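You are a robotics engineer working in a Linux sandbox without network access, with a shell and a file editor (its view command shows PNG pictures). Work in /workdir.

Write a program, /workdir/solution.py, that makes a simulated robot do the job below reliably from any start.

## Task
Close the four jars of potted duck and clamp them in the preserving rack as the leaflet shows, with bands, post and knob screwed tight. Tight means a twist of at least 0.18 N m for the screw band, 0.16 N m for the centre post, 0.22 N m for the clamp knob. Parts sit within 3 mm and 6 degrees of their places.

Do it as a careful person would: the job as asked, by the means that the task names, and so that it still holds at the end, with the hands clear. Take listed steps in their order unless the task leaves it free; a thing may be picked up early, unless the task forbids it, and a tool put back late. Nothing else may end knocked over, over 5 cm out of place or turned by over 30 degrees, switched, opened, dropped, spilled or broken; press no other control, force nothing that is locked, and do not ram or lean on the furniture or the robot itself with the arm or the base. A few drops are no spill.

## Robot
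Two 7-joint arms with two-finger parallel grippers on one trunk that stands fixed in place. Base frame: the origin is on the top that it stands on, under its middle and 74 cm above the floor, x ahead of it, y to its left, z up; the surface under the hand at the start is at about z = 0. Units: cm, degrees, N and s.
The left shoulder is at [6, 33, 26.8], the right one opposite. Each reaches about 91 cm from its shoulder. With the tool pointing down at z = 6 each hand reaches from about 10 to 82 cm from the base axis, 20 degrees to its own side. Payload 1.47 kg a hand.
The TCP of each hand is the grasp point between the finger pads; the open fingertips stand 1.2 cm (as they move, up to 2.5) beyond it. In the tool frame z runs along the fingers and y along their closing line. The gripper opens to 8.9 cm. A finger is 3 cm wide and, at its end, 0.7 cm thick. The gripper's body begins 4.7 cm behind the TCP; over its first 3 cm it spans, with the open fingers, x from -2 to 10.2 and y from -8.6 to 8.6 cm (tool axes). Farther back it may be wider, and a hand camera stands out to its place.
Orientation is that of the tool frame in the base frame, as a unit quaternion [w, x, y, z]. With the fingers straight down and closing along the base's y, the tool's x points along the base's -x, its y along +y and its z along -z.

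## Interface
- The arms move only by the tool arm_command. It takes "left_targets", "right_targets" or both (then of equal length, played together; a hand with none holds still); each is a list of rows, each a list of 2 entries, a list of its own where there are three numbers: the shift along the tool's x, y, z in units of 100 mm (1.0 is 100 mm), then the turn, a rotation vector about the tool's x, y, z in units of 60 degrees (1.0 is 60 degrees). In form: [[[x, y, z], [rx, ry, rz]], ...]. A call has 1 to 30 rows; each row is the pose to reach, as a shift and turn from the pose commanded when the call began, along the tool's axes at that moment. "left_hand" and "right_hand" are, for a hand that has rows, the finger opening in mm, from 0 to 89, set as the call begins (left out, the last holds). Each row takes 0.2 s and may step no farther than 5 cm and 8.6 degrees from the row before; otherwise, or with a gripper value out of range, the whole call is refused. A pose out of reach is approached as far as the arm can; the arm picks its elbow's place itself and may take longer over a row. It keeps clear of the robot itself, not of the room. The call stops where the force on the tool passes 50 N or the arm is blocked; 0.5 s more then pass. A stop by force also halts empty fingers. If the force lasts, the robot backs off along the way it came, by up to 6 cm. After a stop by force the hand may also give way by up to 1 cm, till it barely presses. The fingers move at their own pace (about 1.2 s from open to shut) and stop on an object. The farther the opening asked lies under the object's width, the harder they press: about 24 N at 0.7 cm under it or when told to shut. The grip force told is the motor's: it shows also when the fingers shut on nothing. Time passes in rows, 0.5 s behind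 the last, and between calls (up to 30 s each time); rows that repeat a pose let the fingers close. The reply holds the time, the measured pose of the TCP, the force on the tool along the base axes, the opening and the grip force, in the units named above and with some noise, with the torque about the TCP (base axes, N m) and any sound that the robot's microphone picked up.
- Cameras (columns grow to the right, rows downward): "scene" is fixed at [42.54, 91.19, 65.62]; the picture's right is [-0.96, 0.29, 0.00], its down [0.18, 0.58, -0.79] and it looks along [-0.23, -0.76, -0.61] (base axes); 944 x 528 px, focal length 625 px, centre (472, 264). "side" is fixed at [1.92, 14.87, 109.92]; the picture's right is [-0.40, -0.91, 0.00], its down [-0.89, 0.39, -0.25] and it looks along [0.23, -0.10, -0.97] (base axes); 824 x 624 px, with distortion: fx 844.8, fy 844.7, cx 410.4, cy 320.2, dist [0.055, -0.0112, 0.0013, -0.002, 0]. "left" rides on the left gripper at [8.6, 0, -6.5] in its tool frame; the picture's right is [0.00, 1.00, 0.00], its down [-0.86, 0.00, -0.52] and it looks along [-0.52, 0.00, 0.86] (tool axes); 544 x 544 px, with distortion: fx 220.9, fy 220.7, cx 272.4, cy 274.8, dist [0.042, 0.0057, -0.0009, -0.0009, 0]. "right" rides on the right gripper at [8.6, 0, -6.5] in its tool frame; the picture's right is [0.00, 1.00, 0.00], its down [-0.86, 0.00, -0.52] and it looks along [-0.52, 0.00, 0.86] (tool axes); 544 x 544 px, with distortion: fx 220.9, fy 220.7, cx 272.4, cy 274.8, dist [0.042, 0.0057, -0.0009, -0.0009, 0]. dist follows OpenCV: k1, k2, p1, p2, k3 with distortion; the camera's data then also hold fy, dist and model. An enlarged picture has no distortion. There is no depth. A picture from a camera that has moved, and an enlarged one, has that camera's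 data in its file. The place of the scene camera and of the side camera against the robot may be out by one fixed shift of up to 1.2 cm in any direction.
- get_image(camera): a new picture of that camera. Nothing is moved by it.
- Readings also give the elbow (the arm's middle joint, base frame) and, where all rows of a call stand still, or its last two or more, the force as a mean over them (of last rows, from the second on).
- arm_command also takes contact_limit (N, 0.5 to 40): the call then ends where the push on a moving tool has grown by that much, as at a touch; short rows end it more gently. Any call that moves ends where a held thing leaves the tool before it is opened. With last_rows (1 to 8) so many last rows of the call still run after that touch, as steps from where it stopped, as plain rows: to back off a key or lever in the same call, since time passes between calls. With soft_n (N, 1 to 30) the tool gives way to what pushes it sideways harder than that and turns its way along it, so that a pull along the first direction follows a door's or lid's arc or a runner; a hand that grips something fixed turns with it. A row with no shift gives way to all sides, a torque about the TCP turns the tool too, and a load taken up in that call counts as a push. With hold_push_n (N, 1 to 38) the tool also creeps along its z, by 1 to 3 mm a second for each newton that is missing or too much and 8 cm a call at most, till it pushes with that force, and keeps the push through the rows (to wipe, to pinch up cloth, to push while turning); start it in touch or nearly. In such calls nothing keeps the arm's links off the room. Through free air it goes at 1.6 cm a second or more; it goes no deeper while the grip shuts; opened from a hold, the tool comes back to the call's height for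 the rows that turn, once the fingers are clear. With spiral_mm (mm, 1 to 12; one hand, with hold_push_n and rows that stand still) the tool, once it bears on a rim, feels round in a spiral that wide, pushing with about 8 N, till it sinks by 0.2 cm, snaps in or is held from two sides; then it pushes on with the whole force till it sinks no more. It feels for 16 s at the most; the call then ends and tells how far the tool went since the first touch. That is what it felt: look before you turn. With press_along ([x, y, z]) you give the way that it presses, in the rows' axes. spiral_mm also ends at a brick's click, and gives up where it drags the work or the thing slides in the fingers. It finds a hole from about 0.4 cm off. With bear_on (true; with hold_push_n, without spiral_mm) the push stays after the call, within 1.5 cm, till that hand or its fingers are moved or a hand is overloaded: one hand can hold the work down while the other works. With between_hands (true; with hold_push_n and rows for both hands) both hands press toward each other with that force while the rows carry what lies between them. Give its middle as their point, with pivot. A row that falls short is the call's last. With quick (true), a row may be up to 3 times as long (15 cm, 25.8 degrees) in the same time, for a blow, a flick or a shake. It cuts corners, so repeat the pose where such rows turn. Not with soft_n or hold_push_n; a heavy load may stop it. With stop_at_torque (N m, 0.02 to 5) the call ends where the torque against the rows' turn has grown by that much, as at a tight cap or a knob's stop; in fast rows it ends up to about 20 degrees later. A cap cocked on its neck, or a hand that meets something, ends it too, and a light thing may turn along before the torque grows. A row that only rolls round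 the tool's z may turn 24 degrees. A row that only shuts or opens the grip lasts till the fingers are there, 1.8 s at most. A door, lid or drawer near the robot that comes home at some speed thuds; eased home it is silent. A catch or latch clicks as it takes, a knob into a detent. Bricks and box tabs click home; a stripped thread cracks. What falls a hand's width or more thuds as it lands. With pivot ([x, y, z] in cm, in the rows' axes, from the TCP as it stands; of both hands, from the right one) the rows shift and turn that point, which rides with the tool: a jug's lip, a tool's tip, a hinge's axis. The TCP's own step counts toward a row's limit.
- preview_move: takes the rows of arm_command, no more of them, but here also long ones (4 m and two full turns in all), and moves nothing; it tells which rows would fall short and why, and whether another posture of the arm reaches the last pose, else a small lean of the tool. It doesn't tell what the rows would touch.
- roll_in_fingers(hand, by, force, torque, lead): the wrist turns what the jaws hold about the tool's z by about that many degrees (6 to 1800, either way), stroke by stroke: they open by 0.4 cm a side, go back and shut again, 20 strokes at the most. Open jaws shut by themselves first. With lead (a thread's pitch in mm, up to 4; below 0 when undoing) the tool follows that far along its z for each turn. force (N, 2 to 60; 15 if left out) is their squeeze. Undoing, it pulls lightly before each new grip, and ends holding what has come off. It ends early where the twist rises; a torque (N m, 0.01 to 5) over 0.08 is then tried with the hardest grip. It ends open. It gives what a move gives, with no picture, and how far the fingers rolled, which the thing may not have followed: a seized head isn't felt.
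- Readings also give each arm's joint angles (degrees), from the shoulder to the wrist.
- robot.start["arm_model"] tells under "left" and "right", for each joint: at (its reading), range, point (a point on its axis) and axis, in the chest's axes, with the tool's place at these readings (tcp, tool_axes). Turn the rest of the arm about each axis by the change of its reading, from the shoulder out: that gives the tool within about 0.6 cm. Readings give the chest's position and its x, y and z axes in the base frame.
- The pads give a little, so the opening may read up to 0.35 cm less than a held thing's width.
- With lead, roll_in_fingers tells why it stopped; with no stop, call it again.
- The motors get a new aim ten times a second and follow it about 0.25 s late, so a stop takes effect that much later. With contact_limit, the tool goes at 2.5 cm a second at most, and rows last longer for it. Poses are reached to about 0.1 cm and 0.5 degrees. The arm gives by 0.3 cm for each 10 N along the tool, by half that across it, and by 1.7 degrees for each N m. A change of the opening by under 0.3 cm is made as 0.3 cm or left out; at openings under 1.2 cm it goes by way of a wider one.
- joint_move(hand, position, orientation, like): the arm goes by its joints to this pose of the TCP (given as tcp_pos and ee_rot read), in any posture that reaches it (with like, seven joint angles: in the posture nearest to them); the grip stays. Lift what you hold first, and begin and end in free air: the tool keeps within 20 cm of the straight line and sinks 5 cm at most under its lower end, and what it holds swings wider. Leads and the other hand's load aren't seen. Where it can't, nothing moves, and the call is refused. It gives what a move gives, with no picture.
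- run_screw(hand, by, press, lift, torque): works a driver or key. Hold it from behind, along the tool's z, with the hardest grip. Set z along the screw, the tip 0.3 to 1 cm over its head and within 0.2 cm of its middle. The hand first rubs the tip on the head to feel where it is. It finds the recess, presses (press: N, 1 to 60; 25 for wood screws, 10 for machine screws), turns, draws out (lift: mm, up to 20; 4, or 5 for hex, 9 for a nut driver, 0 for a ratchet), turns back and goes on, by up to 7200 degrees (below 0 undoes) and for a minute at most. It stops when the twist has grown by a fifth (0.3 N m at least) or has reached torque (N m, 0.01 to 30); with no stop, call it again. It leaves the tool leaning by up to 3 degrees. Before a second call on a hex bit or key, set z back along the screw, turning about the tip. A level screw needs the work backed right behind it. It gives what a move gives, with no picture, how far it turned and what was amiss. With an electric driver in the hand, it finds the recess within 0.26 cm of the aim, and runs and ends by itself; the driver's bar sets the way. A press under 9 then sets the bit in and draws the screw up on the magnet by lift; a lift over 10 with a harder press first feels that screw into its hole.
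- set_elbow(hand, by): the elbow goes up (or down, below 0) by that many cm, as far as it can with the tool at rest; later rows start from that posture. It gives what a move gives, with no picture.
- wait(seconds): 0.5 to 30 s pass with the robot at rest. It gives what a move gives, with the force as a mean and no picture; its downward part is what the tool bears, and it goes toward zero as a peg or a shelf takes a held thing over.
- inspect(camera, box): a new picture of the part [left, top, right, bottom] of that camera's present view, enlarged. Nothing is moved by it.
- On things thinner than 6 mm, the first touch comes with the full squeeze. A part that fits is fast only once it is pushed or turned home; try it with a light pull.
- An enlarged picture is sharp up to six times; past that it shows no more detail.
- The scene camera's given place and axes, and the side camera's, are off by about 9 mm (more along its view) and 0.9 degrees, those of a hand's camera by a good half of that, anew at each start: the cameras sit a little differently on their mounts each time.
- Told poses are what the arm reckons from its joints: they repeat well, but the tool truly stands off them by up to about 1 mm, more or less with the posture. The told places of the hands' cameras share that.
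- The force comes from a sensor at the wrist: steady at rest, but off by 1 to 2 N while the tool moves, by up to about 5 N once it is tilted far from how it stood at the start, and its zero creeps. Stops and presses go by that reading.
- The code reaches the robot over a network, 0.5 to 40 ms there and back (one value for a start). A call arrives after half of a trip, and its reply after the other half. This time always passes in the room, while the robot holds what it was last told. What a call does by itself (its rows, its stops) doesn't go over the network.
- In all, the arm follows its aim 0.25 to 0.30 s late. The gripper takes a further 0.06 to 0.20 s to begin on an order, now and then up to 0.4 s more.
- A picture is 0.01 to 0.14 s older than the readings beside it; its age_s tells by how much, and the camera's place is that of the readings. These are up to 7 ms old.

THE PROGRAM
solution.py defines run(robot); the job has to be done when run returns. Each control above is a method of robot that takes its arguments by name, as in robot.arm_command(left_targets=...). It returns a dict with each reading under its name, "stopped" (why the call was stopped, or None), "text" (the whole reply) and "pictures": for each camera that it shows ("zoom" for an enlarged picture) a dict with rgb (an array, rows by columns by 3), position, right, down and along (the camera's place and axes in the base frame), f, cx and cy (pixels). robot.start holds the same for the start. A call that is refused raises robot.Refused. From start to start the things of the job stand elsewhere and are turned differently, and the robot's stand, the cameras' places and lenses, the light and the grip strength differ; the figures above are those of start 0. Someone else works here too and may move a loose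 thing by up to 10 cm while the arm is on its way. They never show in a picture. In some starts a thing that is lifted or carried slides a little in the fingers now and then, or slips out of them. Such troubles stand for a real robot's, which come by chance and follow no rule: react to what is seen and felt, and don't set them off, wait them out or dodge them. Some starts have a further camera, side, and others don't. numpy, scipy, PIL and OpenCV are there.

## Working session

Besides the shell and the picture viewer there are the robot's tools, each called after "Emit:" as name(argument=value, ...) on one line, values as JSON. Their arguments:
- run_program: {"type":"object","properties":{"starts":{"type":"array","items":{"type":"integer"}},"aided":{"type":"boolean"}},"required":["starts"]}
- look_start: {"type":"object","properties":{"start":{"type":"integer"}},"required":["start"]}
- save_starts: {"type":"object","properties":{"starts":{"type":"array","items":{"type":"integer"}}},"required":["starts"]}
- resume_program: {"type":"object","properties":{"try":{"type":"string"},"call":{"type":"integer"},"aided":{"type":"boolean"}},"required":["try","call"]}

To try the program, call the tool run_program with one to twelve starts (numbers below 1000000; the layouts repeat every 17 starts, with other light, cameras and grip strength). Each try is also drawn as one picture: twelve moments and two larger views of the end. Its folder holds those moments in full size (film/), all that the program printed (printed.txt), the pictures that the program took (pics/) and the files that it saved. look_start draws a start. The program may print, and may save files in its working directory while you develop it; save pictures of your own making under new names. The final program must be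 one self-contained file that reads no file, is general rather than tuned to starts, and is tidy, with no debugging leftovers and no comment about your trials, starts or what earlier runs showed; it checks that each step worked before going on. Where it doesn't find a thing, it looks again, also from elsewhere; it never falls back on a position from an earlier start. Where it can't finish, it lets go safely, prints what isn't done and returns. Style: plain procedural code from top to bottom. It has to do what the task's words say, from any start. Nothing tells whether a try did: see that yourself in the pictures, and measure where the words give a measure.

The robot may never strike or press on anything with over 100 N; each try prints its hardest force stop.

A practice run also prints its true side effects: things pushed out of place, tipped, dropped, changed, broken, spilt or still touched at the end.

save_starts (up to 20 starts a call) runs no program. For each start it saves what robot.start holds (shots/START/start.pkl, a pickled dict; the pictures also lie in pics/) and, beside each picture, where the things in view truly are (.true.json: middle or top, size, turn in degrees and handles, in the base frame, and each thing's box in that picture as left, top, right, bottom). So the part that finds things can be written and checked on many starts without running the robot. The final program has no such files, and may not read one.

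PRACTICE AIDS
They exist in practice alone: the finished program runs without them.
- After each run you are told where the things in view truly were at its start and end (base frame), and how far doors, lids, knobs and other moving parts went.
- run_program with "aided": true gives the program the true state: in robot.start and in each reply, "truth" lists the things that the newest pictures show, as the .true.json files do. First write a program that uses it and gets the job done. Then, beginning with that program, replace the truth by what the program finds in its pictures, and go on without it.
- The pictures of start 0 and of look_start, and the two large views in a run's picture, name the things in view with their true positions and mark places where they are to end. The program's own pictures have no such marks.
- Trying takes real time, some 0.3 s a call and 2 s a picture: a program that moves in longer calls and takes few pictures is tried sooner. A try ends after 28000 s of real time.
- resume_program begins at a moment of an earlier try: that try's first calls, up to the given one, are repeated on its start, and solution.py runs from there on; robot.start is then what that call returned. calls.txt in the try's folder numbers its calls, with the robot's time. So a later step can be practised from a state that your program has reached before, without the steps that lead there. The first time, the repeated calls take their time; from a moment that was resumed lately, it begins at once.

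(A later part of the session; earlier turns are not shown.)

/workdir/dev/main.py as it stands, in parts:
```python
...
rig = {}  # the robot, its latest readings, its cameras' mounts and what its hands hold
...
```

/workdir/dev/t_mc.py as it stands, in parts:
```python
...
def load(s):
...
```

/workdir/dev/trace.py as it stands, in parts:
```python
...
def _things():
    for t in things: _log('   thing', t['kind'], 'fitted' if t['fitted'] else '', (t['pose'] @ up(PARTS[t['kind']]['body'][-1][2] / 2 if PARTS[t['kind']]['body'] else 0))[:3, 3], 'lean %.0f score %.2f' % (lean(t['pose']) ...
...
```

```bash
cd /workdir; cat runs/054_start190/printed.txt | head -40; echo; sed -n 200,330p runs/054_start190/calls.txt | cut -c1-170; cat dev/trace.py; cat dev/h183.py
```

```text
Stopped: the jar could not be put in its place.
Not done: 1 x jar not in place.
Not done: 4 x lid not in place.
Not done: 4 x band not in place.
Not done: 1 x cross not in place.
Not done: 1 x knob not in place.

200 403.4 s arm_command
201 404.5 s arm_command
202 406.4 s arm_command
203 406.4 s inspect
204 412.6 s joint_move
205 413.7 s arm_command
206 416.8 s joint_move
207 417.7 s arm_command
208 417.7 s inspect
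209 423.1 s arm_command
210 423.1 s inspect
211 425.2 s arm_command
212 426.1 s arm_command
213 426.1 s inspect
214 426.2 s inspect
215 426.2 s inspect
216 426.2 s inspect
217 426.2 s inspect
218 426.3 s inspect
219 451.4 s inspect
220 452.2 s inspect
221 452.8 s inspect
222 453.6 s inspect
223 455.1 s joint_move
224 457.5 s joint_move
225 457.5 s inspect
226 457.5 s inspect
227 457.6 s inspect
228 457.6 s inspect
229 457.6 s inspect
230 457.6 s inspect
231 487.6 s inspect
232 488.5 s inspect
233 489.3 s inspect
234 490.1 s inspect
235 490.8 s inspect
236 491.5 s inspect
237 492.3 s inspect
238 493.1 s inspect
239 498.8 s joint_move
240 500.6 s joint_move
241 501.3 s arm_command
242 501.3 s inspect
243 506.7 s arm_command
244 506.7 s inspect
245 508.2 s arm_command
246 512.7 s arm_command
247 514.6 s arm_command
248 516.1 s arm_command
249 517.5 s arm_command
250 518.2 s arm_command
251 519.3 s arm_command
252 519.3 s inspect
253 519.3 s inspect
254 519.4 s inspect
255 519.4 s inspect
256 519.4 s inspect
257 519.5 s inspect
258 538.5 s inspect
259 544.6 s joint_move
260 546.5 s joint_move
261 547.9 s arm_command
262 547.9 s inspect
263 552.9 s arm_command
264 552.9 s inspect
265 554.4 s arm_command
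266 558.9 s arm_command
267 560.8 s arm_command
268 562.1 s arm_command
269 563.6 s arm_command
270 563.7 s inspect
271 565.0 s joint_move
272 568.3 s joint_move
273 568.3 s inspect
274 568.7 s inspect
275 576.1 s arm_command
276 576.1 s inspect
277 577.7 s arm_command
278 578.4 s arm_command
279 583.3 s arm_command
280 584.5 s arm_command
281 586.2 s arm_command
282 586.2 s inspect
283 590.7 s joint_move
284 591.8 s arm_command
285 595.3 s joint_move
286 596.2 s arm_command
287 596.2 s inspect
288 601.3 s arm_command
289 601.3 s inspect
290 602.8 s arm_command
291 607.3 s arm_command
292 609.2 s arm_command
293 610.5 s arm_command
294 611.8 s arm_command
295 611.8 s inspect
296 613.2 s joint_move
297 616.0 s joint_move
298 616.0 s inspect
299 616.5 s inspect
300 624.6 s arm_command
301 624.6 s inspect
302 626.2 s arm_command
303 626.9 s arm_command
304 632.0 s arm_command
305 633.3 s arm_command
306 635.0 s arm_command
307 635.1 s inspect
308 639.4 s arm_command
309 640.3 s arm_command
310 640.3 s inspect
311 640.3 s inspect
312 640.4 s inspect
313 640.4 s inspect
314 640.4 s inspect
315 640.5 s inspect
316 660.5 s inspect
317 661.3 s inspect
318 661.9 s inspect
319 662.5 s inspect
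320 664.0 s joint_move
321 666.4 s joint_move
322 666.4 s inspect
323 666.4 s inspect
324 666.4 s inspect
325 666.5 s inspect
326 666.5 s inspect
327 666.5 s inspect
328 694.6 s inspect
329 695.4 s inspect
330 696.1 s inspect


# ================= development tracing =================
import pickle, time, traceback
np.set_printoptions(precision=2, suppress=True, linewidth=200)
_t = dict(n=0)
def _log(*a): print('[%4.0f]' % rig['now']['time_s'], *a, flush=True)
def _pose(p): return '%s lean %.1f' % (p[:3, 3], lean(p))
def _draw(view, kind, pose, name):
    im = (255 * (view['rgb'][:, :, ::-1] / 255.) ** 0.8).astype(np.uint8).copy()
    for u in pixels(view, pose, outline(LOOKS[kind], (inv(pose) @ view['pose'])[:3, 3])[0]):
        cv2.circle(im, (int(u[0]), int(u[1])), 1, (255, 0, 255), -1)
    cv2.imwrite(name + '.jpg', im, [1, 85])
def _things():
    for t in things: _log('   thing', t['kind'], 'fitted' if t['fitted'] else '', (t['pose'] @ up(PARTS[t['kind']]['body'][-1][2] / 2 if PARTS[t['kind']]['body'] else 0))[:3, 3], 'lean %.0f score %.2f' % (lean(t['pose']), t['score']))
_order = order
def order(control, **a):
    try: s = _order(control, **a)
    except Exception as e:
        _log('REFUSED', control, {k: np.round(v, 1).tolist() if k in ('position', 'like') else v for k, v in a.items() if 'targets' not in k}, str(e)[:200]); raise
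    n = rig['now']; h = a.get('hand') or ('left' if 'left_targets' in a else 'right')
    skip = ('time_s', 'left_', 'right_', 'chest')
    ex = ' | '.join(l for l in n['text'].split('\n') if l and not l.startswith(skip) and 'allow a turn' not in l)
    q = np.array(n[h + '_joint angles'])
    d = ' DIFF %.0f' % np.abs(q - a['like']).max() if 'like' in a and np.abs(q - a['like']).max() > 15 else ''
    _log(control[:5], h[0], {k: v for k, v in a.items() if k not in ('hand', 'position', 'orientation', 'like') and 'targets' not in k} or '', n[h + '_tcp_pos'], 'q', q.round().astype(int).tolist(), 'gap', n[h + '_finger_gap'], 'F', n[h + '_wrist_force'], 'Tz', n[h + '_ft_torque'][2], d, 'STOP ' + s if s else '', ex[:250])
    return s
_NAMES = dict(rack='rack', post='post', jar='jar', lid='lid', band='band', cross='cross', knob='knob', leaflet='leaflet')
def enlarged(hand, box):
    r = rig['robot'].inspect(camera=hand, box=[int(edge) for edge in box]); _t['truth'] = r.get('truth')
    return r['pictures']['zoom']
def _true(kind, p):
    c = (p @ up(PARTS[kind]['body'][-1][2] / 2 if PARTS[kind]['body'] else 0))[:3, 3]
    ts = [t for t in _t.get('truth') or [] if kind in t['name']]
    if not ts: return ''
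    t = min(ts, key=lambda t: norm(c - t['centre']))
    return 'TRUE off %s tilt %s yaw %s' % (np.array(t['centre']) - c, t['tilt'], t['yaw'])
def _alltruth(tag, kinds=None):
    if 'truth' not in rig['robot'].start: return
    r = rig['robot'].get_image(camera='scene')
    _log('TRUTH', tag, [(t['name'].split()[-1], t['centre'], t.get('yaw'), t.get('tilt')) for t in r['truth'] if not kinds or t['name'].split()[-1] in kinds])
_fit = fit
def fit(view, kind, pose, spread, *a, **k):
    p, s = _fit(view, kind, pose, spread, *a, **k)
    if view['rgb'].shape[1] < 1000:
        _t['n'] += 1; d = inv(pose) @ p
        _log('  fit#%d' % _t['n'], kind, _pose(p), 'score %.2f' % s, 'delta', as_step(d), _true(kind, p)); _draw(view, kind, p, 'fit%03d_%s' % (_t['n'], kind))
    return p, s
_calibrate = calibrate
def calibrate(hand, rack):
    ok = _calibrate(hand, rack); _log('MOUNT', hand, ok, as_step(rig['mount'][hand]).round(4).tolist()); return ok

def _wrap(name, show):
    f = globals()[name]
    def g(*a, **k):
        _log('>>', name, show(*a, **k)); r = f(*a, **k)
        _log('<<', name, r if isinstance(r, (bool, np.bool_)) else '')
        if isinstance(r, (bool, np.bool_)) and not r: _alltruth(name)
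        return r
    globals()[name] = g
def _wrap2(name):
    f = globals()[name]
    def g(hand, thing):
        ks = ('rack', 'post', 'knob', 'cross') if thing['kind'] != 'band' else None
        if ks: _alltruth('before twist', ks)
        r = f(hand, thing)
        if ks: _alltruth('after twist', ks)
        return r
    globals()[name] = g
_wrap('install', lambda kind, *a, **k: kind)
_wrap('pick_up', lambda hand, thing, grip, *a: '%s %s %s pitch %.0f' % (hand, thing['kind'], _pose(thing['pose']), 180 - lean(grip)))
_wrap('set_on', lambda hand, *a: hand)
_wrap('lower_onto', lambda hand, goal: '%s goal %s' % (hand, goal[:3, 3]))
_wrap('screw_home', lambda thing: thing['kind'])
_wrap('run_down', lambda *a: '')
_wrap('tighten', lambda *a: '')
_wrap2('twist_tight')
_wrap('twist_tight', lambda hand, thing: hand + ' ' + thing['kind'])
_wrap('put_down', lambda hand, **k: hand)
_wrap('draw_out', lambda thing: thing['kind'] + ' ' + _pose(thing['pose']))
_wrap('make_room', lambda thing: thing['kind'])
_wrap('pass_over', lambda hand: hand)
_wrap('search', lambda hand, kind: hand + ' ' + kind)
_look_for = look_for
def look_for(hand, kind):
    f = _look_for(hand, kind); _log('FINDS', hand, kind, ['%s lean %.0f %.2f %s' % (centre_of(kind, t['pose']), lean(t['pose']), t['score'], _true(kind, t['pose'])) for t in f]); return f
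_wrap('find_rack_again', lambda: '')
_wrap('gone_down', lambda *a: '')
_wrap('steady', lambda hand, *a: hand)
_wrap('look_around', lambda hand, kinds: '%s %s' % (hand, kinds))
_run = run
def run(robot):
    import sys
    try: _run(robot)
    except Exception: traceback.print_exc(file=sys.stdout)
    _things(); print('-' * 2600)


def assemble():
    global survey
    full = survey
    survey = lambda kinds: full([k for k in kinds if k != "post"])
    take_stock()
    survey = full
    _things()
    rack = known("rack")[0]
    install("post", rack, up(PLATE))
_choose = choose_hold
def choose_hold(thing, goal):
    r = _choose(thing, goal); _log('CHOOSE', thing['kind'], centre_of(thing['kind'], thing['pose']), 'lean %.0f' % lean(thing['pose']), 'score %.2f' % thing['score'], r[0], thing['pose'].round(3).tolist()); return r
_begin = begin
def begin(robot):
    for h in SIDE:
        robot.start.setdefault("pictures", {})[h] = robot.get_image(camera=h)["pictures"][h]
    _begin(robot)
```

View /workdir/runs/054_start190/film.png

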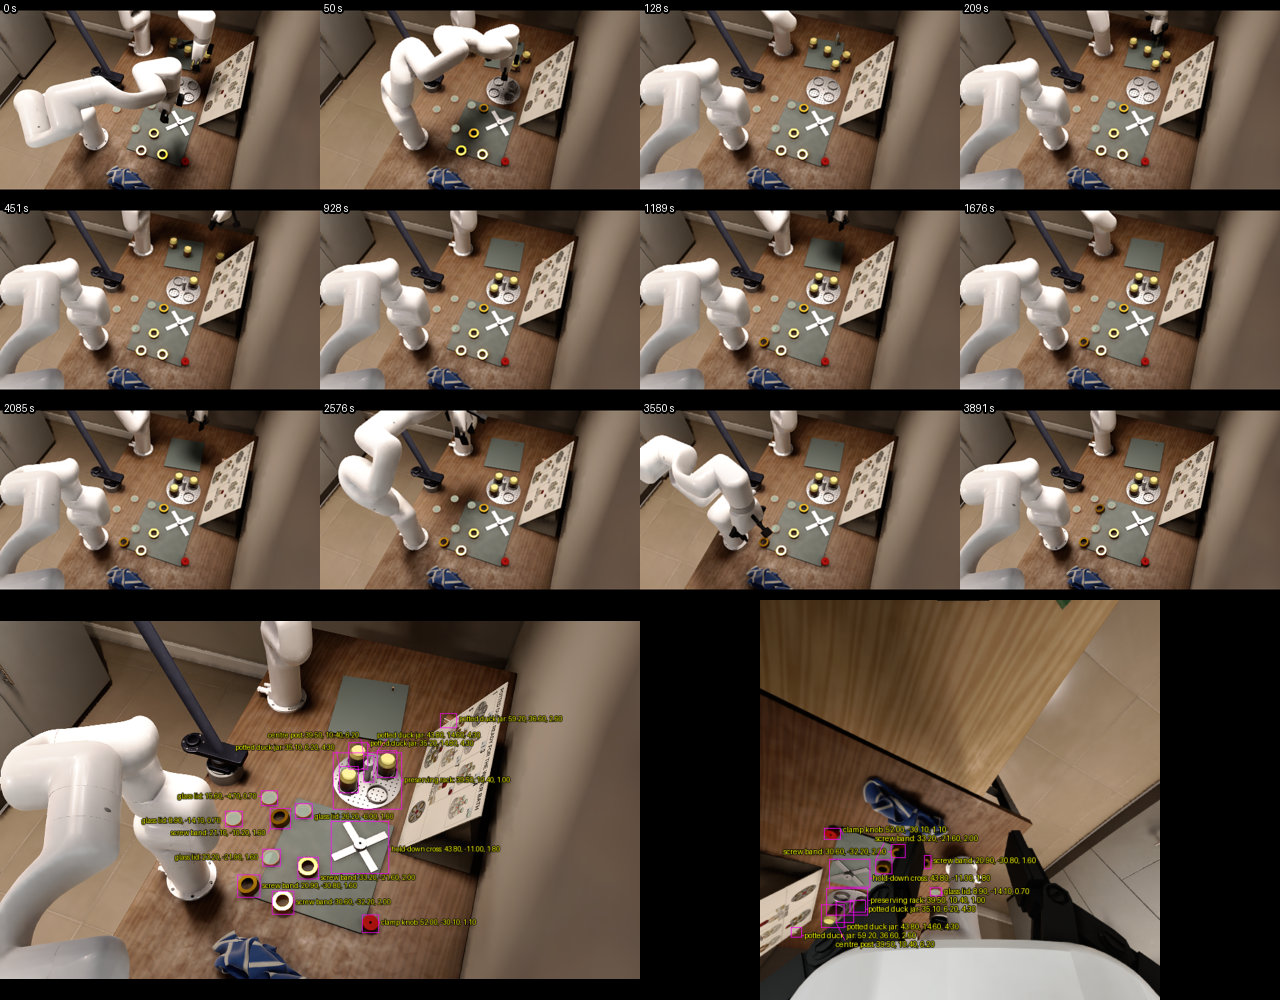

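```bash
cd /workdir; ls runs/054_start190/pics | wc -l; ls runs/054_start190/pics | sed -n 1,400p | grep png | tr '\n' ' '; echo; grep -v inspect runs/054_start190/calls.txt | sed -n '/^308 /,$p' | awk '{printf "%s@%s:%s ", $1,$2,substr($4,1,1)}'; cat dev/h150.py
```

```text
2586
000_left.png 000_right.png 000_scene.png 000_side.png 004_zoom.png 005_zoom.png 006_zoom.png 007_zoom.png 008_zoom.png 009_zoom.png 010_zoom.png 014_zoom.png 019_zoom.png 023_zoom.png 028_zoom.png 032_zoom.png 039_zoom.png 044_zoom.png 048_zoom.png 053_zoom.png 057_zoom.png 065_zoom.png 066_zoom.png 067_zoom.png 068_zoom.png 069_zoom.png 070_zoom.png 071_zoom.png 072_zoom.png 074_zoom.png 075_zoom.png 076_zoom.png 077_zoom.png 078_zoom.png 080_zoom.png 081_zoom.png 082_zoom.png 083_zoom.png 084_zoom.png 085_zoom.png 086_zoom.png 088_zoom.png 089_zoom.png 090_zoom.png 091_zoom.png 092_zoom.png 093_zoom.png 094_zoom.png 096_zoom.png 097_zoom.png 098_zoom.png 099_zoom.png 1000_zoom.png 1001_zoom.png 1002_zoom.png 1003_zoom.png 1004_zoom.png 1005_zoom.png 1006_zoom.png 100_zoom.png 1012_zoom.png 1014_zoom.png 1015_zoom.png 1016_zoom.png 1017_zoom.png 1018_zoom.png 1019_zoom.png 101_zoom.png 1020_zoom.png 1022_zoom.png 1023_zoom.png 1024_zoom.png 1025_zoom.png 1028_zoom.png 1029_zoom.png 102_zoom.png 1030_zoom.png 1031_zoom.png 1032_zoom.png 1033_zoom.png 1034_zoom.png 1035_zoom.png 1036_zoom.png 1037_zoom.png 1038_zoom.png 1039_zoom.png 1040_zoom.png 1041_zoom.png 1044_zoom.png 1045_zoom.png 1046_zoom.png 1047_zoom.png 1048_zoom.png 1049_zoom.png 104_zoom.png 1050_zoom.png 1051_zoom.png 1055_zoom.png 1056_zoom.png 1057_zoom.png 1058_zoom.png 1059_zoom.png 1060_zoom.png 1061_zoom.png 1062_zoom.png 1063_zoom.png 1064_zoom.png 1065_zoom.png 1066_zoom.png 1067_zoom.png 1068_zoom.png 1070_zoom.png 1071_zoom.png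 1072_zoom.png 1073_zoom.png 1074_zoom.png 1075_zoom.png 1076_zoom.png 1078_zoom.png 1079_zoom.png 107_zoom.png 1080_zoom.png 1081_zoom.png 1082_zoom.png 1083_zoom.png 1084_zoom.png 1087_zoom.png 1088_zoom.png 1089_zoom.png 108_zoom.png 1090_zoom.png 1091_zoom.png 1092_zoom.png 1093_zoom.png 1094_zoom.png 1095_zoom.png 1096_zoom.png 1098_zoom.png 1099_zoom.png 109_zoom.png 1100_zoom.png 1101_zoom.png 1102_zoom.png 1103_zoom.png 1104_zoom.png 1105_zoom.png 1106_zoom.png 1107_zoom.png 110_zoom.png 1110_zoom.png 1111_zoom.png 1112_zoom.png 1113_zoom.png 1114_zoom.png 1115_zoom.png 1116_zoom.png 1117_zoom.png 1118_zoom.png 1119_zoom.png 111_zoom.png 1120_zoom.png 1121_zoom.png 1122_zoom.png 1123_zoom.png 1125_zoom.png 1126_zoom.png 1127_zoom.png 1128_zoom.png 1129_zoom.png 112_zoom.png 1130_zoom.png 1131_zoom.png 1132_zoom.png 1133_zoom.png 1134_zoom.png 1135_zoom.png 1136_zoom.png 113_zoom.png 1143_zoom.png 1145_zoom.png 1146_zoom.png 1147_zoom.png 1148_zoom.png 1149_zoom.png 1150_zoom.png 1151_zoom.png 1152_zoom.png 1153_zoom.png 1154_zoom.png 1155_zoom.png 1158_zoom.png 1159_zoom.png 115_zoom.png 1160_zoom.png 1161_zoom.png 1162_zoom.png 1163_zoom.png 1164_zoom.png 1165_zoom.png 1166_zoom.png 
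308@639.4:a 309@640.3:a 320@664.0:j 321@666.4:j 334@700.0:j 335@702.8:j 342@729.8:j 343@732.1:j 344@734.9:j 359@772.8:j 374@808.7:j 375@810.9:j 386@835.8:j 387@839.6:j 396@859.0:j 397@862.7:j 411@886.6:j 424@925.0:j 425@927.8:j 426@929.9:j 427@932.5:j 428@933.7:a 430@938.6:j 431@940.5:j 432@942.9:j 433@944.8:a 435@951.7:a 437@953.1:a 438@956.0:a 439@957.6:a 440@959.2:a 441@960.7:a 443@962.8:a 444@964.1:a 445@965.4:a 446@966.6:a 447@967.7:a 448@968.8:a 449@969.7:a 450@970.7:a 451@971.6:a 452@973.7:a 453@974.6:a 454@975.6:a 455@976.5:a 456@977.4:a 457@978.3:a 458@979.3:a 459@980.2:a 460@981.1:a 461@988.5:a 462@992.4:a 463@993.6:a 464@994.9:a 465@996.0:a 472@1013.7:a 473@1016.7:j 474@1018.9:j 475@1020.6:j 476@1022.5:j 491@1059.0:j 492@1061.8:j 500@1088.3:j 501@1090.5:j 502@1093.3:j 517@1130.4:j 531@1165.2:j 532@1168.0:j 541@1195.1:j 548@1214.1:j 549@1217.1:j 564@1244.5:j 577@1284.9:j 578@1287.0:j 579@1288.9:j 580@1290.8:j 581@1291.5:a 583@1292.7:a 594@1315.6:j 595@1317.4:j 610@1349.6:j 611@1352.4:j 619@1380.2:j 620@1382.4:j 621@1385.2:j 636@1421.9:j 650@1456.8:j 651@1459.6:j 663@1484.5:j 664@1488.5:j 671@1507.3:j 672@1510.9:j 687@1538.9:j 701@1578.9:j 702@1581.1:j 703@1583.3:j 704@1585.7:j 705@1586.4:a 707@1588.0:a 720@1611.6:j 721@1614.0:j 735@1648.4:j 736@1651.2:j 745@1679.3:j 746@1681.5:j 747@1683.7:j 762@1721.8:j 777@1758.3:j 778@1761.2:j 788@1788.9:j 796@1810.0:j 797@1812.8:j 811@1841.1:j 822@1879.9:j 823@1881.9:j 824@1884.1:j 825@1887.3:j 826@1888.8:a 828@1890.5:a 842@1918.0:j 856@1956.0:j 865@1983.4:j 866@1985.6:j 867@1988.4:j 882@2023.3:j 897@2058.9:j 898@2061.7:j 907@2085.0:j 908@2089.6:j 916@2109.2:j 917@2112.8:j 932@2137.5:j 943@2172.1:j 944@2174.9:j 945@2176.7:j 946@2179.2:j 947@2180.7:a 949@2182.0:a 961@2204.6:j 962@2206.3:j 977@2235.9:j 978@2238.9:j 987@2261.8:j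 988@2264.1:j 989@2266.9:j 1004@2299.0:j 1019@2330.4:j 1020@2332.6:j 1031@2359.2:j 1042@2380.5:j 1043@2383.5:j 1058@2409.6:j 1071@2447.0:j 1072@2449.2:j 1073@2451.4:j 1074@2454.6:j 1075@2455.3:a 1077@2456.6:a 1089@2477.8:j 1090@2481.2:j 1105@2515.8:j 1106@2518.6:j 1114@2542.1:j 1115@2544.3:j 1116@2547.1:j 1131@2579.4:j 1146@2612.9:j 1147@2614.9:j 1158@2641.8:j 1166@2661.2:j 1167@2664.2:j 1182@2690.2:j 1194@2724.1:j 1195@2727.0:j 1196@2729.8:j 1197@2732.2:j 1198@2733.7:a 1200@2734.9:a 1212@2755.1:j 1226@2788.0:j 1234@2810.8:j 1235@2813.7:j 1236@2815.9:j 1251@2845.7:j 1265@2873.8:j 1266@2876.0:j 1276@2896.3:j 1277@2900.1:j 1284@2915.3:j 1285@2918.2:j 1300@2940.8:j 1313@2974.3:j 1314@2977.2:j 1315@2979.6:j 1316@2982.0:j 1317@2982.7:a 1319@2984.3:a 1330@3003.1:j 1344@3038.8:j 1353@3065.7:j 1354@3067.9:j 1355@3070.7:j 1370@3108.7:j 1385@3142.0:j 1386@3144.8:j 1396@3167.1:j 1397@3171.7:j 1406@3191.2:j 1407@3194.1:j 1422@3220.3:j 1434@3259.1:j 1435@3261.2:j 1436@3263.0:j 1437@3265.5:j 1438@3267.0:a 1440@3268.3:a 1451@3291.8:j 1452@3293.6:j 1467@3330.6:j 1468@3333.6:j 1475@3359.1:j 1476@3361.3:j 1477@3363.5:j 1492@3399.8:j 1507@3434.9:j 1508@3437.1:j 1519@3462.0:j 1520@3465.8:j 1529@3486.2:j 1530@3489.9:j 1545@3517.8:j 1557@3550.0:j 1558@3552.0:j 1559@3554.2:j 1560@3557.4:j 1561@3558.9:a 1563@3560.3:a 1576@3580.2:j 1577@3582.7:j 1592@3613.0:j 1593@3616.0:j 1601@3641.4:j 1602@3643.6:j 1603@3645.8:j 1618@3683.1:j 1633@3717.9:j 1634@3720.1:j 1643@3742.8:j 1644@3746.7:j 1653@3767.9:j 1654@3770.8:j 1669@3799.5:j 1682@3832.1:j 1683@3834.4:j 1684@3836.8:j 1685@3838.4:j 1686@3839.9:a 1688@3844.7:j 1689@3846.3:j 1690@3848.3:j 1691@3850.2:j 1692@3851.4:a 1694@3858.4:a 1696@3859.7:a 1697@3862.6:a 1698@3864.5:a 1699@3866.0:a 1700@3867.5:a 1702@3871.0:j 1703@3878.3:a 1704@3882.4:a 1705@3883.5:a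 1706@3884.9:a 1707@3886.4:a 1708@3888.5:j 1709@3891.3:j 

def assemble():
    M = {'left': [-0.1198, 0.1255, -0.4282, 0.3167, 0.1153, 0.022], 'right': [0.5946, -0.1131, 0.6116, -0.0646, 0.4081, -0.623]}
    rig["mount"] = {h: nudge(M[h]) for h in SIDE}
    rack = new_thing("rack", frame([35.3, 22.7, 0], spin(Z, 13)), 1)
    things.extend([rack, new_thing("leaflet", nudge([53.12, 22.06, -0.73, -0.95, -2.41, -0.25]), 1)])
    def put(kind, pose):
        t = new_thing(kind, pose, 1); t["fitted"] = t["tight"] = True; things.append(t); return t
    post = put("post", rack["pose"] @ up(PLATE))
    for x, y in RINGS:
        jar = put("jar", rack["pose"] @ frame([x, y, PLATE])); lid = put("lid", jar["pose"] @ up(6.56)); put("band", lid["pose"] @ up(-0.51))
    cross = put("cross", post["pose"] @ up(8.14))
    screw_home(install("knob", cross, up(1.8)))
_begin = begin
def begin(robot):
    for h in SIDE:
        robot.start.setdefault("pictures", {})[h] = robot.get_image(camera=h)["pictures"][h]
    _begin(robot)
```

```bash
cd /workdir; cat > dev/t190.py <<'EOF'
import json, glob, cv2, numpy as np, sys
d='runs/054_start190/pics/'
def sheet(ids,name,w=320,cols=5):
    ims=[]
    for i in ids:
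        f=d+'%03d_zoom.png'%i
        im=cv2.imread(f)
        if im is None: continue
        im=cv2.resize(im,(w,w),interpolation=cv2.INTER_AREA); im=(255*(im/255.)**0.8).astype(np.uint8)
        cv2.putText(im,str(i),(4,18),0,0.6,(255,255,0),2); ims.append(im)
    while len(ims)%cols: ims.append(np.zeros_like(ims[0]))
    cv2.imwrite(name,np.vstack([np.hstack(ims[k:k+cols]) for k in range(0,len(ims),cols)]))
sheet([203,208,210,219,220,221,222,231,232,233,234,235,236,237,238,316,317,318,319,328],'v/s190.png')
EOF
python dev/t190.py; cat runs/054_start190/pics/208_zoom.json; sed -n 175,212p runs/054_start190/calls.txt | tr '\n' ';'
```

```text
175 353.1 s arm_command;176 354.2 s arm_command;177 356.4 s arm_command;178 356.4 s inspect;179 362.7 s joint_move;180 363.6 s arm_command;181 366.0 s joint_move;182 367.4 s arm_command;183 367.4 s inspect;184 372.4 s arm_command;185 372.4 s inspect;186 373.8 s arm_command;187 378.4 s arm_command;188 380.2 s arm_command;189 381.7 s arm_command;190 383.3 s arm_command;191 383.3 s inspect;192 384.6 s joint_move;193 388.3 s joint_move;194 388.3 s inspect;195 388.8 s inspect;196 396.2 s arm_command;197 396.2 s inspect;198 397.7 s arm_command;199 398.5 s arm_command;200 403.4 s arm_command;201 404.5 s arm_command;202 406.4 s arm_command;203 406.4 s inspect;204 412.6 s joint_move;205 413.7 s arm_command;206 416.8 s joint_move;207 417.7 s arm_command;208 417.7 s inspect;209 423.1 s arm_command;210 423.1 s inspect;211 425.2 s arm_command;212 426.1 s arm_command;[ WARN:0@0.008] global loadsave.cpp:275 findDecoder imread_('runs/054_start190/pics/203_zoom.png'): can't open/read file: check file path/integrity
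[ WARN:0@0.008] global loadsave.cpp:275 findDecoder imread_('runs/054_start190/pics/208_zoom.png'): can't open/read file: check file path/integrity
[ WARN:0@0.025] global loadsave.cpp:275 findDecoder imread_('runs/054_start190/pics/219_zoom.png'): can't open/read file: check file path/integrity
[ WARN:0@0.025] global loadsave.cpp:275 findDecoder imread_('runs/054_start190/pics/220_zoom.png'): can't open/read file: check file path/integrity
[ WARN:0@0.025] global loadsave.cpp:275 findDecoder imread_('runs/054_start190/pics/221_zoom.png'): can't open/read file: check file path/integrity
[ WARN:0@0.025] global loadsave.cpp:275 findDecoder imread_('runs/054_start190/pics/222_zoom.png'): can't open/read file: check file path/integrity
[ WARN:0@0.038] global loadsave.cpp:275 findDecoder imread_('runs/054_start190/pics/232_zoom.png'): can't open/read file: check file path/integrity
[ WARN:0@0.038] global loadsave.cpp:275 findDecoder imread_('runs/054_start190/pics/233_zoom.png'): can't open/read file: check file path/integrity
[ WARN:0@0.038] global loadsave.cpp:275 findDecoder imread_('runs/054_start190/pics/234_zoom.png'): can't open/read file: check file path/integrity
[ WARN:0@0.038] global loadsave.cpp:275 findDecoder imread_('runs/054_start190/pics/235_zoom.png'): can't open/read file: check file path/integrity
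[ WARN:0@0.038] global loadsave.cpp:275 findDecoder imread_('runs/054_start190/pics/236_zoom.png'): can't open/read file: check file path/integrity
[ WARN:0@0.049] global loadsave.cpp:275 findDecoder imread_('runs/054_start190/pics/238_zoom.png'): can't open/read file: check file path/integrity
[ WARN:0@0.061] global loadsave.cpp:275 findDecoder imread_('runs/054_start190/pics/317_zoom.png'): can't open/read file: check file path/integrity
[ WARN:0@0.061] global loadsave.cpp:275 findDecoder imread_('runs/054_start190/pics/318_zoom.png'): can't open/read file: check file path/integrity
[ WARN:0@0.061] global loadsave.cpp:275 findDecoder imread_('runs/054_start190/pics/319_zoom.png'): can't open/read file: check file path/integrity
[ WARN:0@0.061] global loadsave.cpp:275 findDecoder imread_('runs/054_start190/pics/328_zoom.png'): can't open/read file: check file path/integrity
cat: runs/054_start190/pics/208_zoom.json: No such file or directory
```

View /workdir/v/s190.png

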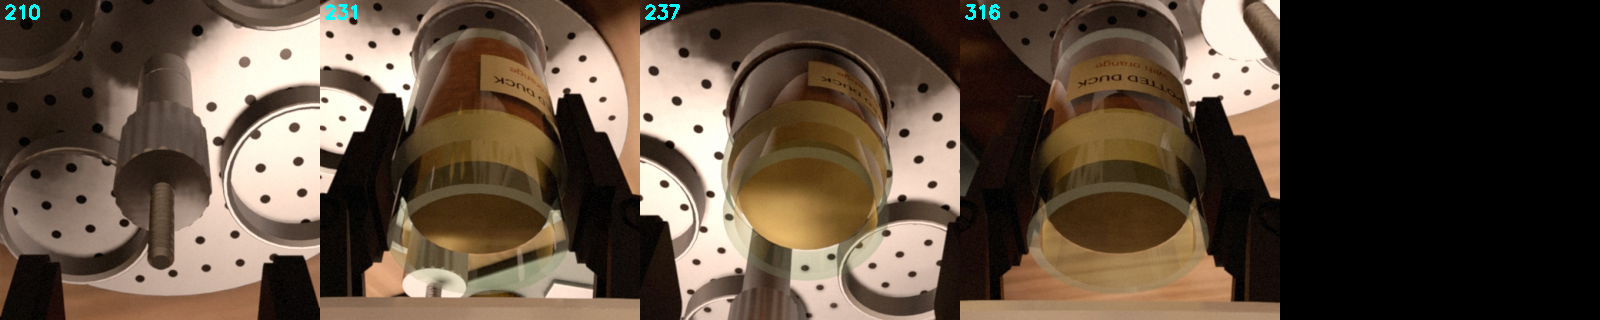

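```bash
cd /workdir; cat > dev/t190.py <<'EOF'
import json, glob, cv2, numpy as np, sys, re
run='runs/054_start190/'
d=run+'pics/'
files=sorted(glob.glob(d+'*_zoom.png'),key=lambda f:int(re.findall(r'(\d+)_zoom',f)[0]))
calls=[int(l.split()[0]) for l in open(run+'calls.txt') if 'inspect' in l]
print(len(files),len(calls))
pic=dict(zip(calls,files))
def sheet(ids,name,w=320,cols=5):
    ims=[]
    for i in ids:
        im=cv2.imread(pic[i])
        im=cv2.resize(im,(w,w),interpolation=cv2.INTER_AREA); im=(255*(im/255.)**0.8).astype(np.uint8)
        cv2.putText(im,str(i),(4,18),0,0.6,(255,255,0),2); ims.append(im)
    while len(ims)%cols: ims.append(np.zeros_like(ims[0]))
    cv2.imwrite(name,np.vstack([np.hstack(ims[k:k+cols]) for k in range(0,len(ims),cols)]))
if __name__=='__main__':
    sheet([183,185,208,210,219,220,221,222,231,232,233,234,235,236,237,238,316,317,318,319],'v/s190.png')
    print(open(pic[208].replace('.png','.json')).read())
EOF
python dev/t190.py
```

```text
1289 1289
{"position": [56.48, 32.15, 26.21], "right": [-0.4759, -0.8642, 0.1636], "down": [-0.5765, 0.4469, 0.684], "along": [-0.6642, 0.2312, -0.7109], "f": 1310.2, "cx": 362.5, "cy": 675.5, "age_s": 0.02}
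```

View /workdir/v/s190.png

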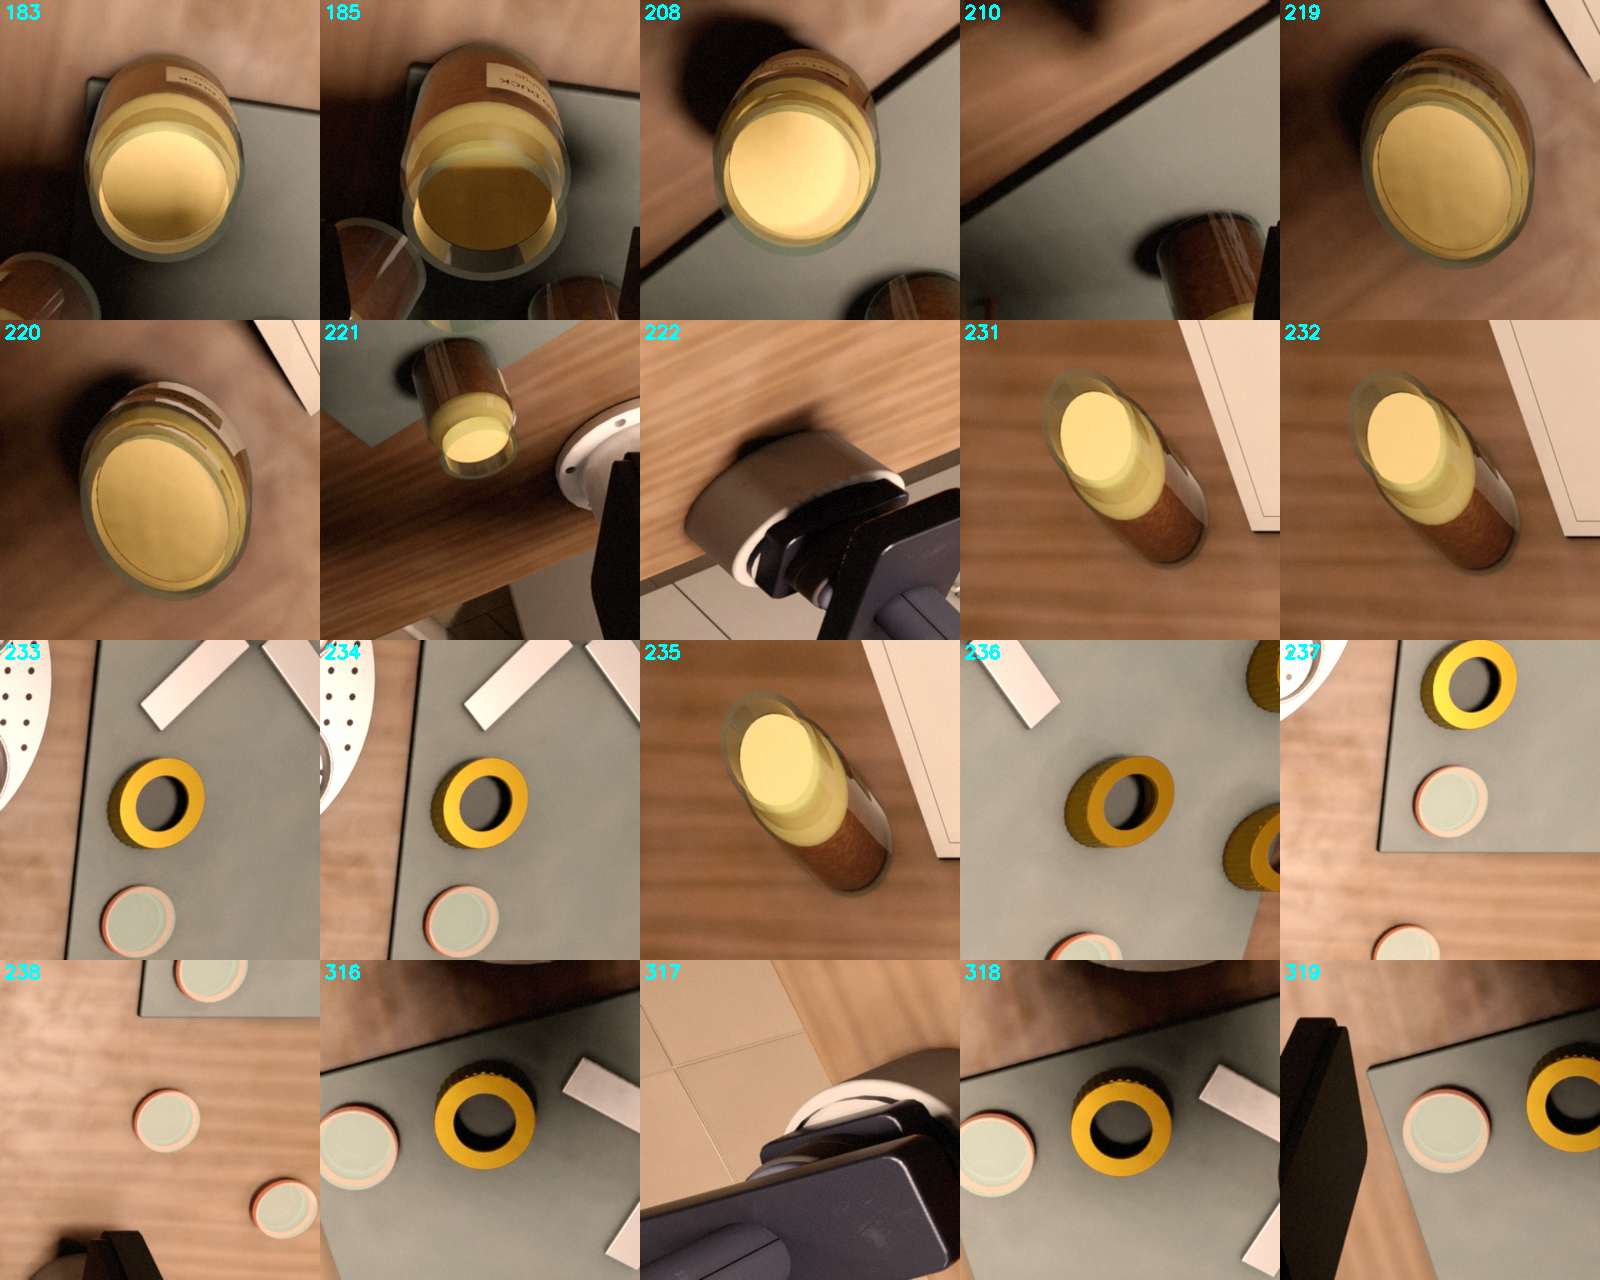

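```bash
cd /workdir; cat > dev/t190b.py <<'EOF'
import sys; sys.path.insert(0,'dev')
from t190 import *
P=np.array([59.2,36.6,2.6])
out=[]
for c in calls:
    if c<240 or c>720: continue
    j=json.load(open(pic[c].replace('.png','.json')))
    R=np.array([j['right'],j['down'],j['along']]); q=R@(P-j['position'])
    if q[2]<1: continue
    u,v=q[:2]/q[2]*j['f']+(j['cx'],j['cy'])
    h,w=cv2.imread(pic[c]).shape[:2]
    if 0<u<w and 0<v<h: out.append((c,int(u),int(v),w,round(j['f']),np.round(j['position']).tolist()))
for o in out: print(o)
sheet([242,244,258]+[o[0] for o in out if o[0]>244][:12],'v/s190.png')
EOF
python dev/t190b.py
```

```text
1289 1289
(242, 514, 346, 544, 1309, [54.0, 47.0, 28.0])
(244, 521, 340, 544, 880, [54.0, 47.0, 17.0])
(255, 372, 168, 544, 638, [54.0, 47.0, 35.0])
(258, 267, 314, 544, 1312, [54.0, 47.0, 35.0])
(270, 489, 331, 544, 644, [27.0, 40.0, 28.0])
(322, 417, 39, 544, 680, [30.0, 16.0, 52.0])
(340, 140, 35, 544, 677, [30.0, 58.0, 52.0])
(345, 173, 41, 544, 680, [30.0, 2.0, 52.0])
(380, 115, 238, 544, 677, [42.0, 37.0, 39.0])
(382, 253, 297, 544, 1243, [42.0, 37.0, 39.0])
(383, 314, 215, 544, 1288, [42.0, 37.0, 39.0])
(471, 490, 420, 544, 641, [32.0, 82.0, 35.0])
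(477, 418, 35, 544, 680, [30.0, 16.0, 52.0])
(497, 139, 43, 544, 677, [30.0, 58.0, 52.0])
(503, 169, 42, 544, 680, [30.0, 2.0, 52.0])
(537, 116, 243, 544, 677, [42.0, 37.0, 39.0])
(539, 250, 297, 544, 1245, [42.0, 37.0, 39.0])
(596, 414, 41, 544, 680, [30.0, 16.0, 52.0])
(616, 134, 40, 544, 677, [30.0, 58.0, 52.0])
(622, 171, 33, 544, 680, [30.0, 2.0, 52.0])
(656, 116, 237, 544, 677, [42.0, 37.0, 39.0])
(658, 253, 297, 544, 1232, [42.0, 37.0, 39.0])
```

View /workdir/v/s190.png

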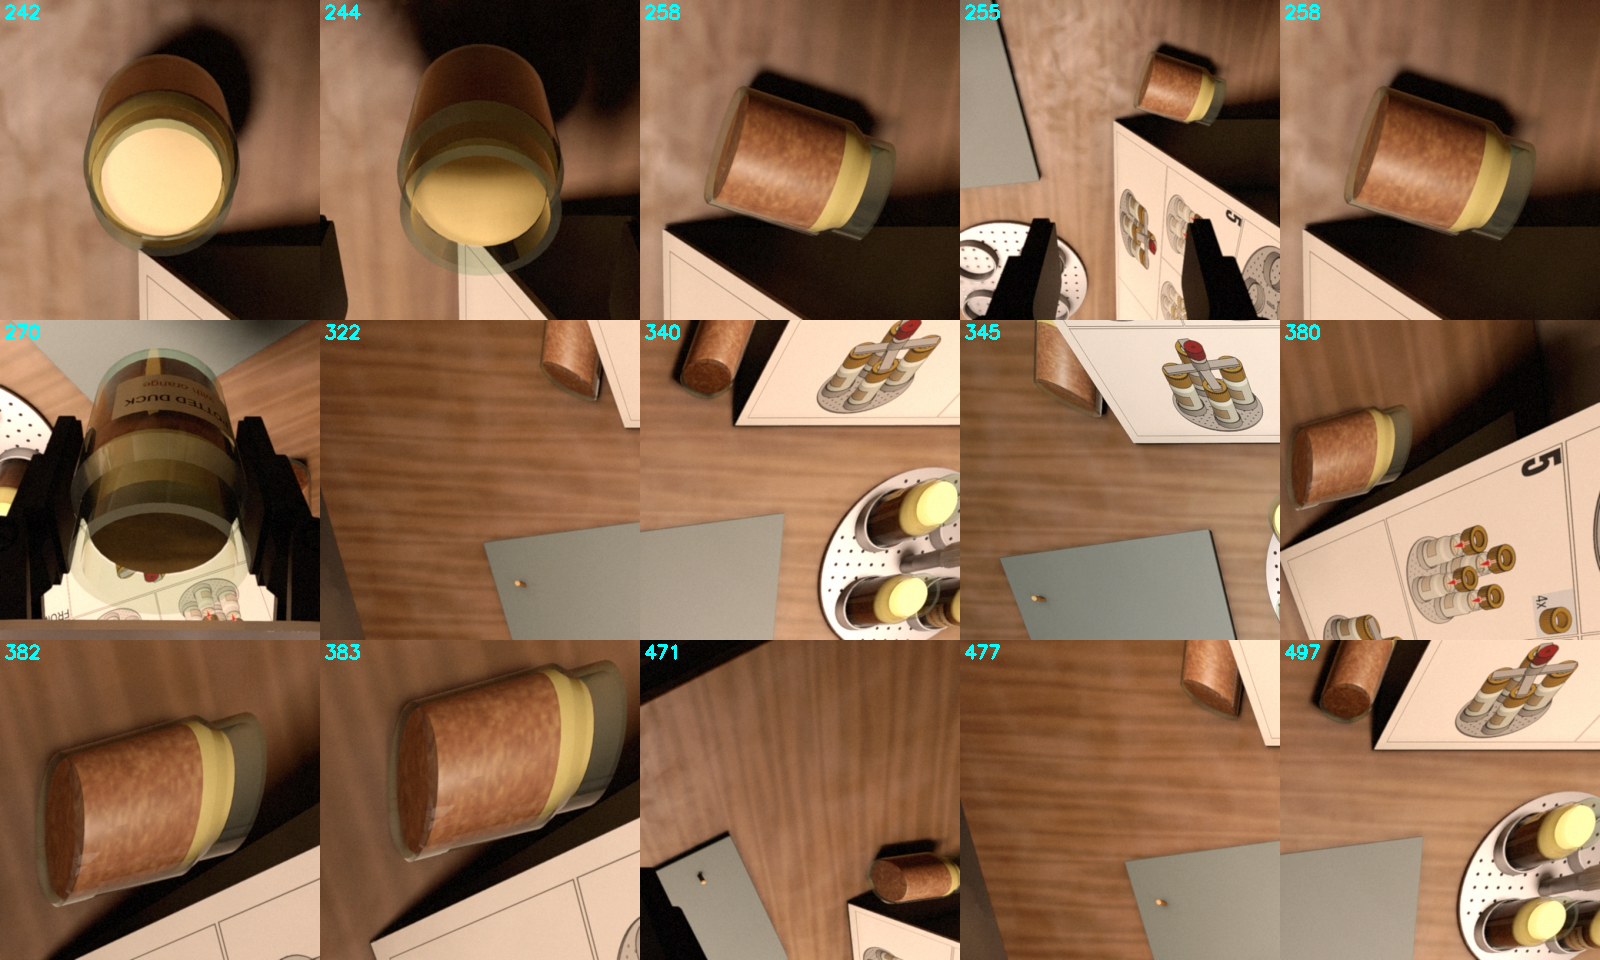

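```bash
cd /workdir; cat > dev/h190.py <<'EOF'

def _dump(name, **more):
    pickle.dump(dict(things=things, rig={k: (v if k != 'now' else {a: b for a, b in v.items() if a != 'pictures'}) for k, v in rig.items() if k != 'robot'}, **more), open(name + '.pk', 'wb'))
_draw_out = draw_out
_cnt = dict(n=0)
def draw_out(thing):
    _cnt['n'] += 1; _dump('draw%d' % _cnt['n'], thing=thing); _things()
    return _draw_out(thing)
_search = search
def search(hand, kind):
    _search(hand, kind); _things()
    if _cnt['n']:
        _dump('after_search'); raise RuntimeError('enough')
EOF
cat dev/main.py dev/trace.py dev/h190.py > solution.py
```

```text
(no output)
```

Emit:
run_program(starts=[190])

```text
start 190: the program ran to its end; ended at 1837 s after 874 calls; force stops 0; side effects: none; picture: runs/055_start190/film.png
truly, at the start (base frame, cm): preserving rack middle [39.5, 10.3, 1.0], turned -90.0 degrees; potted duck jar middle [23.8, 40.3, 4.5], turned -37.0 degrees; glass lid middle [26.2, -6.0, 1.6], turned -90.0 degrees; potted duck jar middle [34.3, 36.3, 4.5], turned -134.0 degrees; potted duck jar middle [45.6, 36.2, 4.1], turned 70.0 degrees; glass lid middle [23.2, -21.9, 1.6], turned 93.0 degrees; potted duck jar middle [41.7, 26.9, 4.5], turned -32.0 degrees; glass lid middle [8.9, -14.1, 0.7], turned -125.0 degrees; hold-down cross middle [43.8, -11.0, 1.8], turned -90.0 degrees; screw band middle [33.2, -6.0, 2.0], turned 90.0 degrees; screw band middle [30.6, -32.2, 2.0], turned 55.0 degrees; screw band middle [33.2, -21.6, 2.0], turned 90.0 degrees; screw band middle [40.9, -30.7, 2.0], turned 34.0 degrees; clamp knob middle [52.0, -30.1, 1.1], turned 62.0 degrees; potted duck leaflet middle [62.8, 12.0, 13.3], turned -90.0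 degrees; lid board middle [36.8, -17.5, 0.5], turned -90.0 degrees
truly, at the end (base frame, cm): preserving rack middle [39.6, 10.3, 1.0], turned -91.0 degrees; potted duck jar middle [43.8, 6.0, 4.2], turned 175.0 degrees; glass lid middle [35.3, 14.7, 7.9], turned 91.0 degrees; potted duck jar middle [35.3, 6.1, 4.2], turned 140.0 degrees; glass lid middle [44.0, 14.6, 7.9], turned 49.0 degrees; potted duck jar middle [35.3, 14.7, 4.2], turned -6.0 degrees; glass lid middle [35.3, 6.1, 7.9], turned 22.0 degrees; potted duck jar middle [44.0, 14.6, 4.2], turned -148.0 degrees; hold-down cross middle [39.6, 10.3, 9.7], turned 179.0 degrees; screw band middle [35.3, 6.1, 7.7], turned -166.0 degrees; screw band middle [43.8, 6.0, 7.7], turned -83.0 degrees; screw band middle [35.3, 14.7, 7.7], turned 175.0 degrees; screw band middle [44.0, 14.6, 7.7], turned 138.0 degrees; centre post middle [39.6, 10.3, 6.2], turned -92.0 degrees; clamp knob middle [39.6, 10.3, 11.6], turned 92.0 degrees; blue tea towel middle [32.4, -48.9, 2.7], its own corners [[21.8, -41.9, 0.1], [35.3, -49.3, 0.1], [46.4, -47.5, 0.4], [23.0, -46.0, 3.8]], 15% lying open
-----------------------------------------------------------------------------------------------------------------------------------------------------------------------------------------------------------------------------------------------------------------------------------------------------------------------------------------------------------------------------------------------------------------------------------------------------------------------------------------------------------------------------------------------------------------------------------------------------------------------------------------------------------------------------------------------------------------------------------------------------------------------------------------------------------------------------------------------------------------------------------------------------------------------------------------------------------------------------------------------------------------------------------------------------------------------------------------------------------------------------------------------------------------------------------------------------------------------------------------------------------------------------------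----------------------------------------------------------------------------------------------------------------------------------------------------------------------------------------------------------------------------------------------------------------------------------------------------------------------------------------------------------------------------------------------------------------------------------------------------------------------------------------------------------------------------------------------------------------------------------------------------------------------------------------------------------------------------------------------------------------------------------------------------------------------------------------------------------------------------------------------------------------------------------------------------------------------------------------------------------------------------------------------------------------------------------------------------------------------------------------------------------------------------------------------------------------------------------------------------------------------------------------------------------------------------------------------------------------
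```

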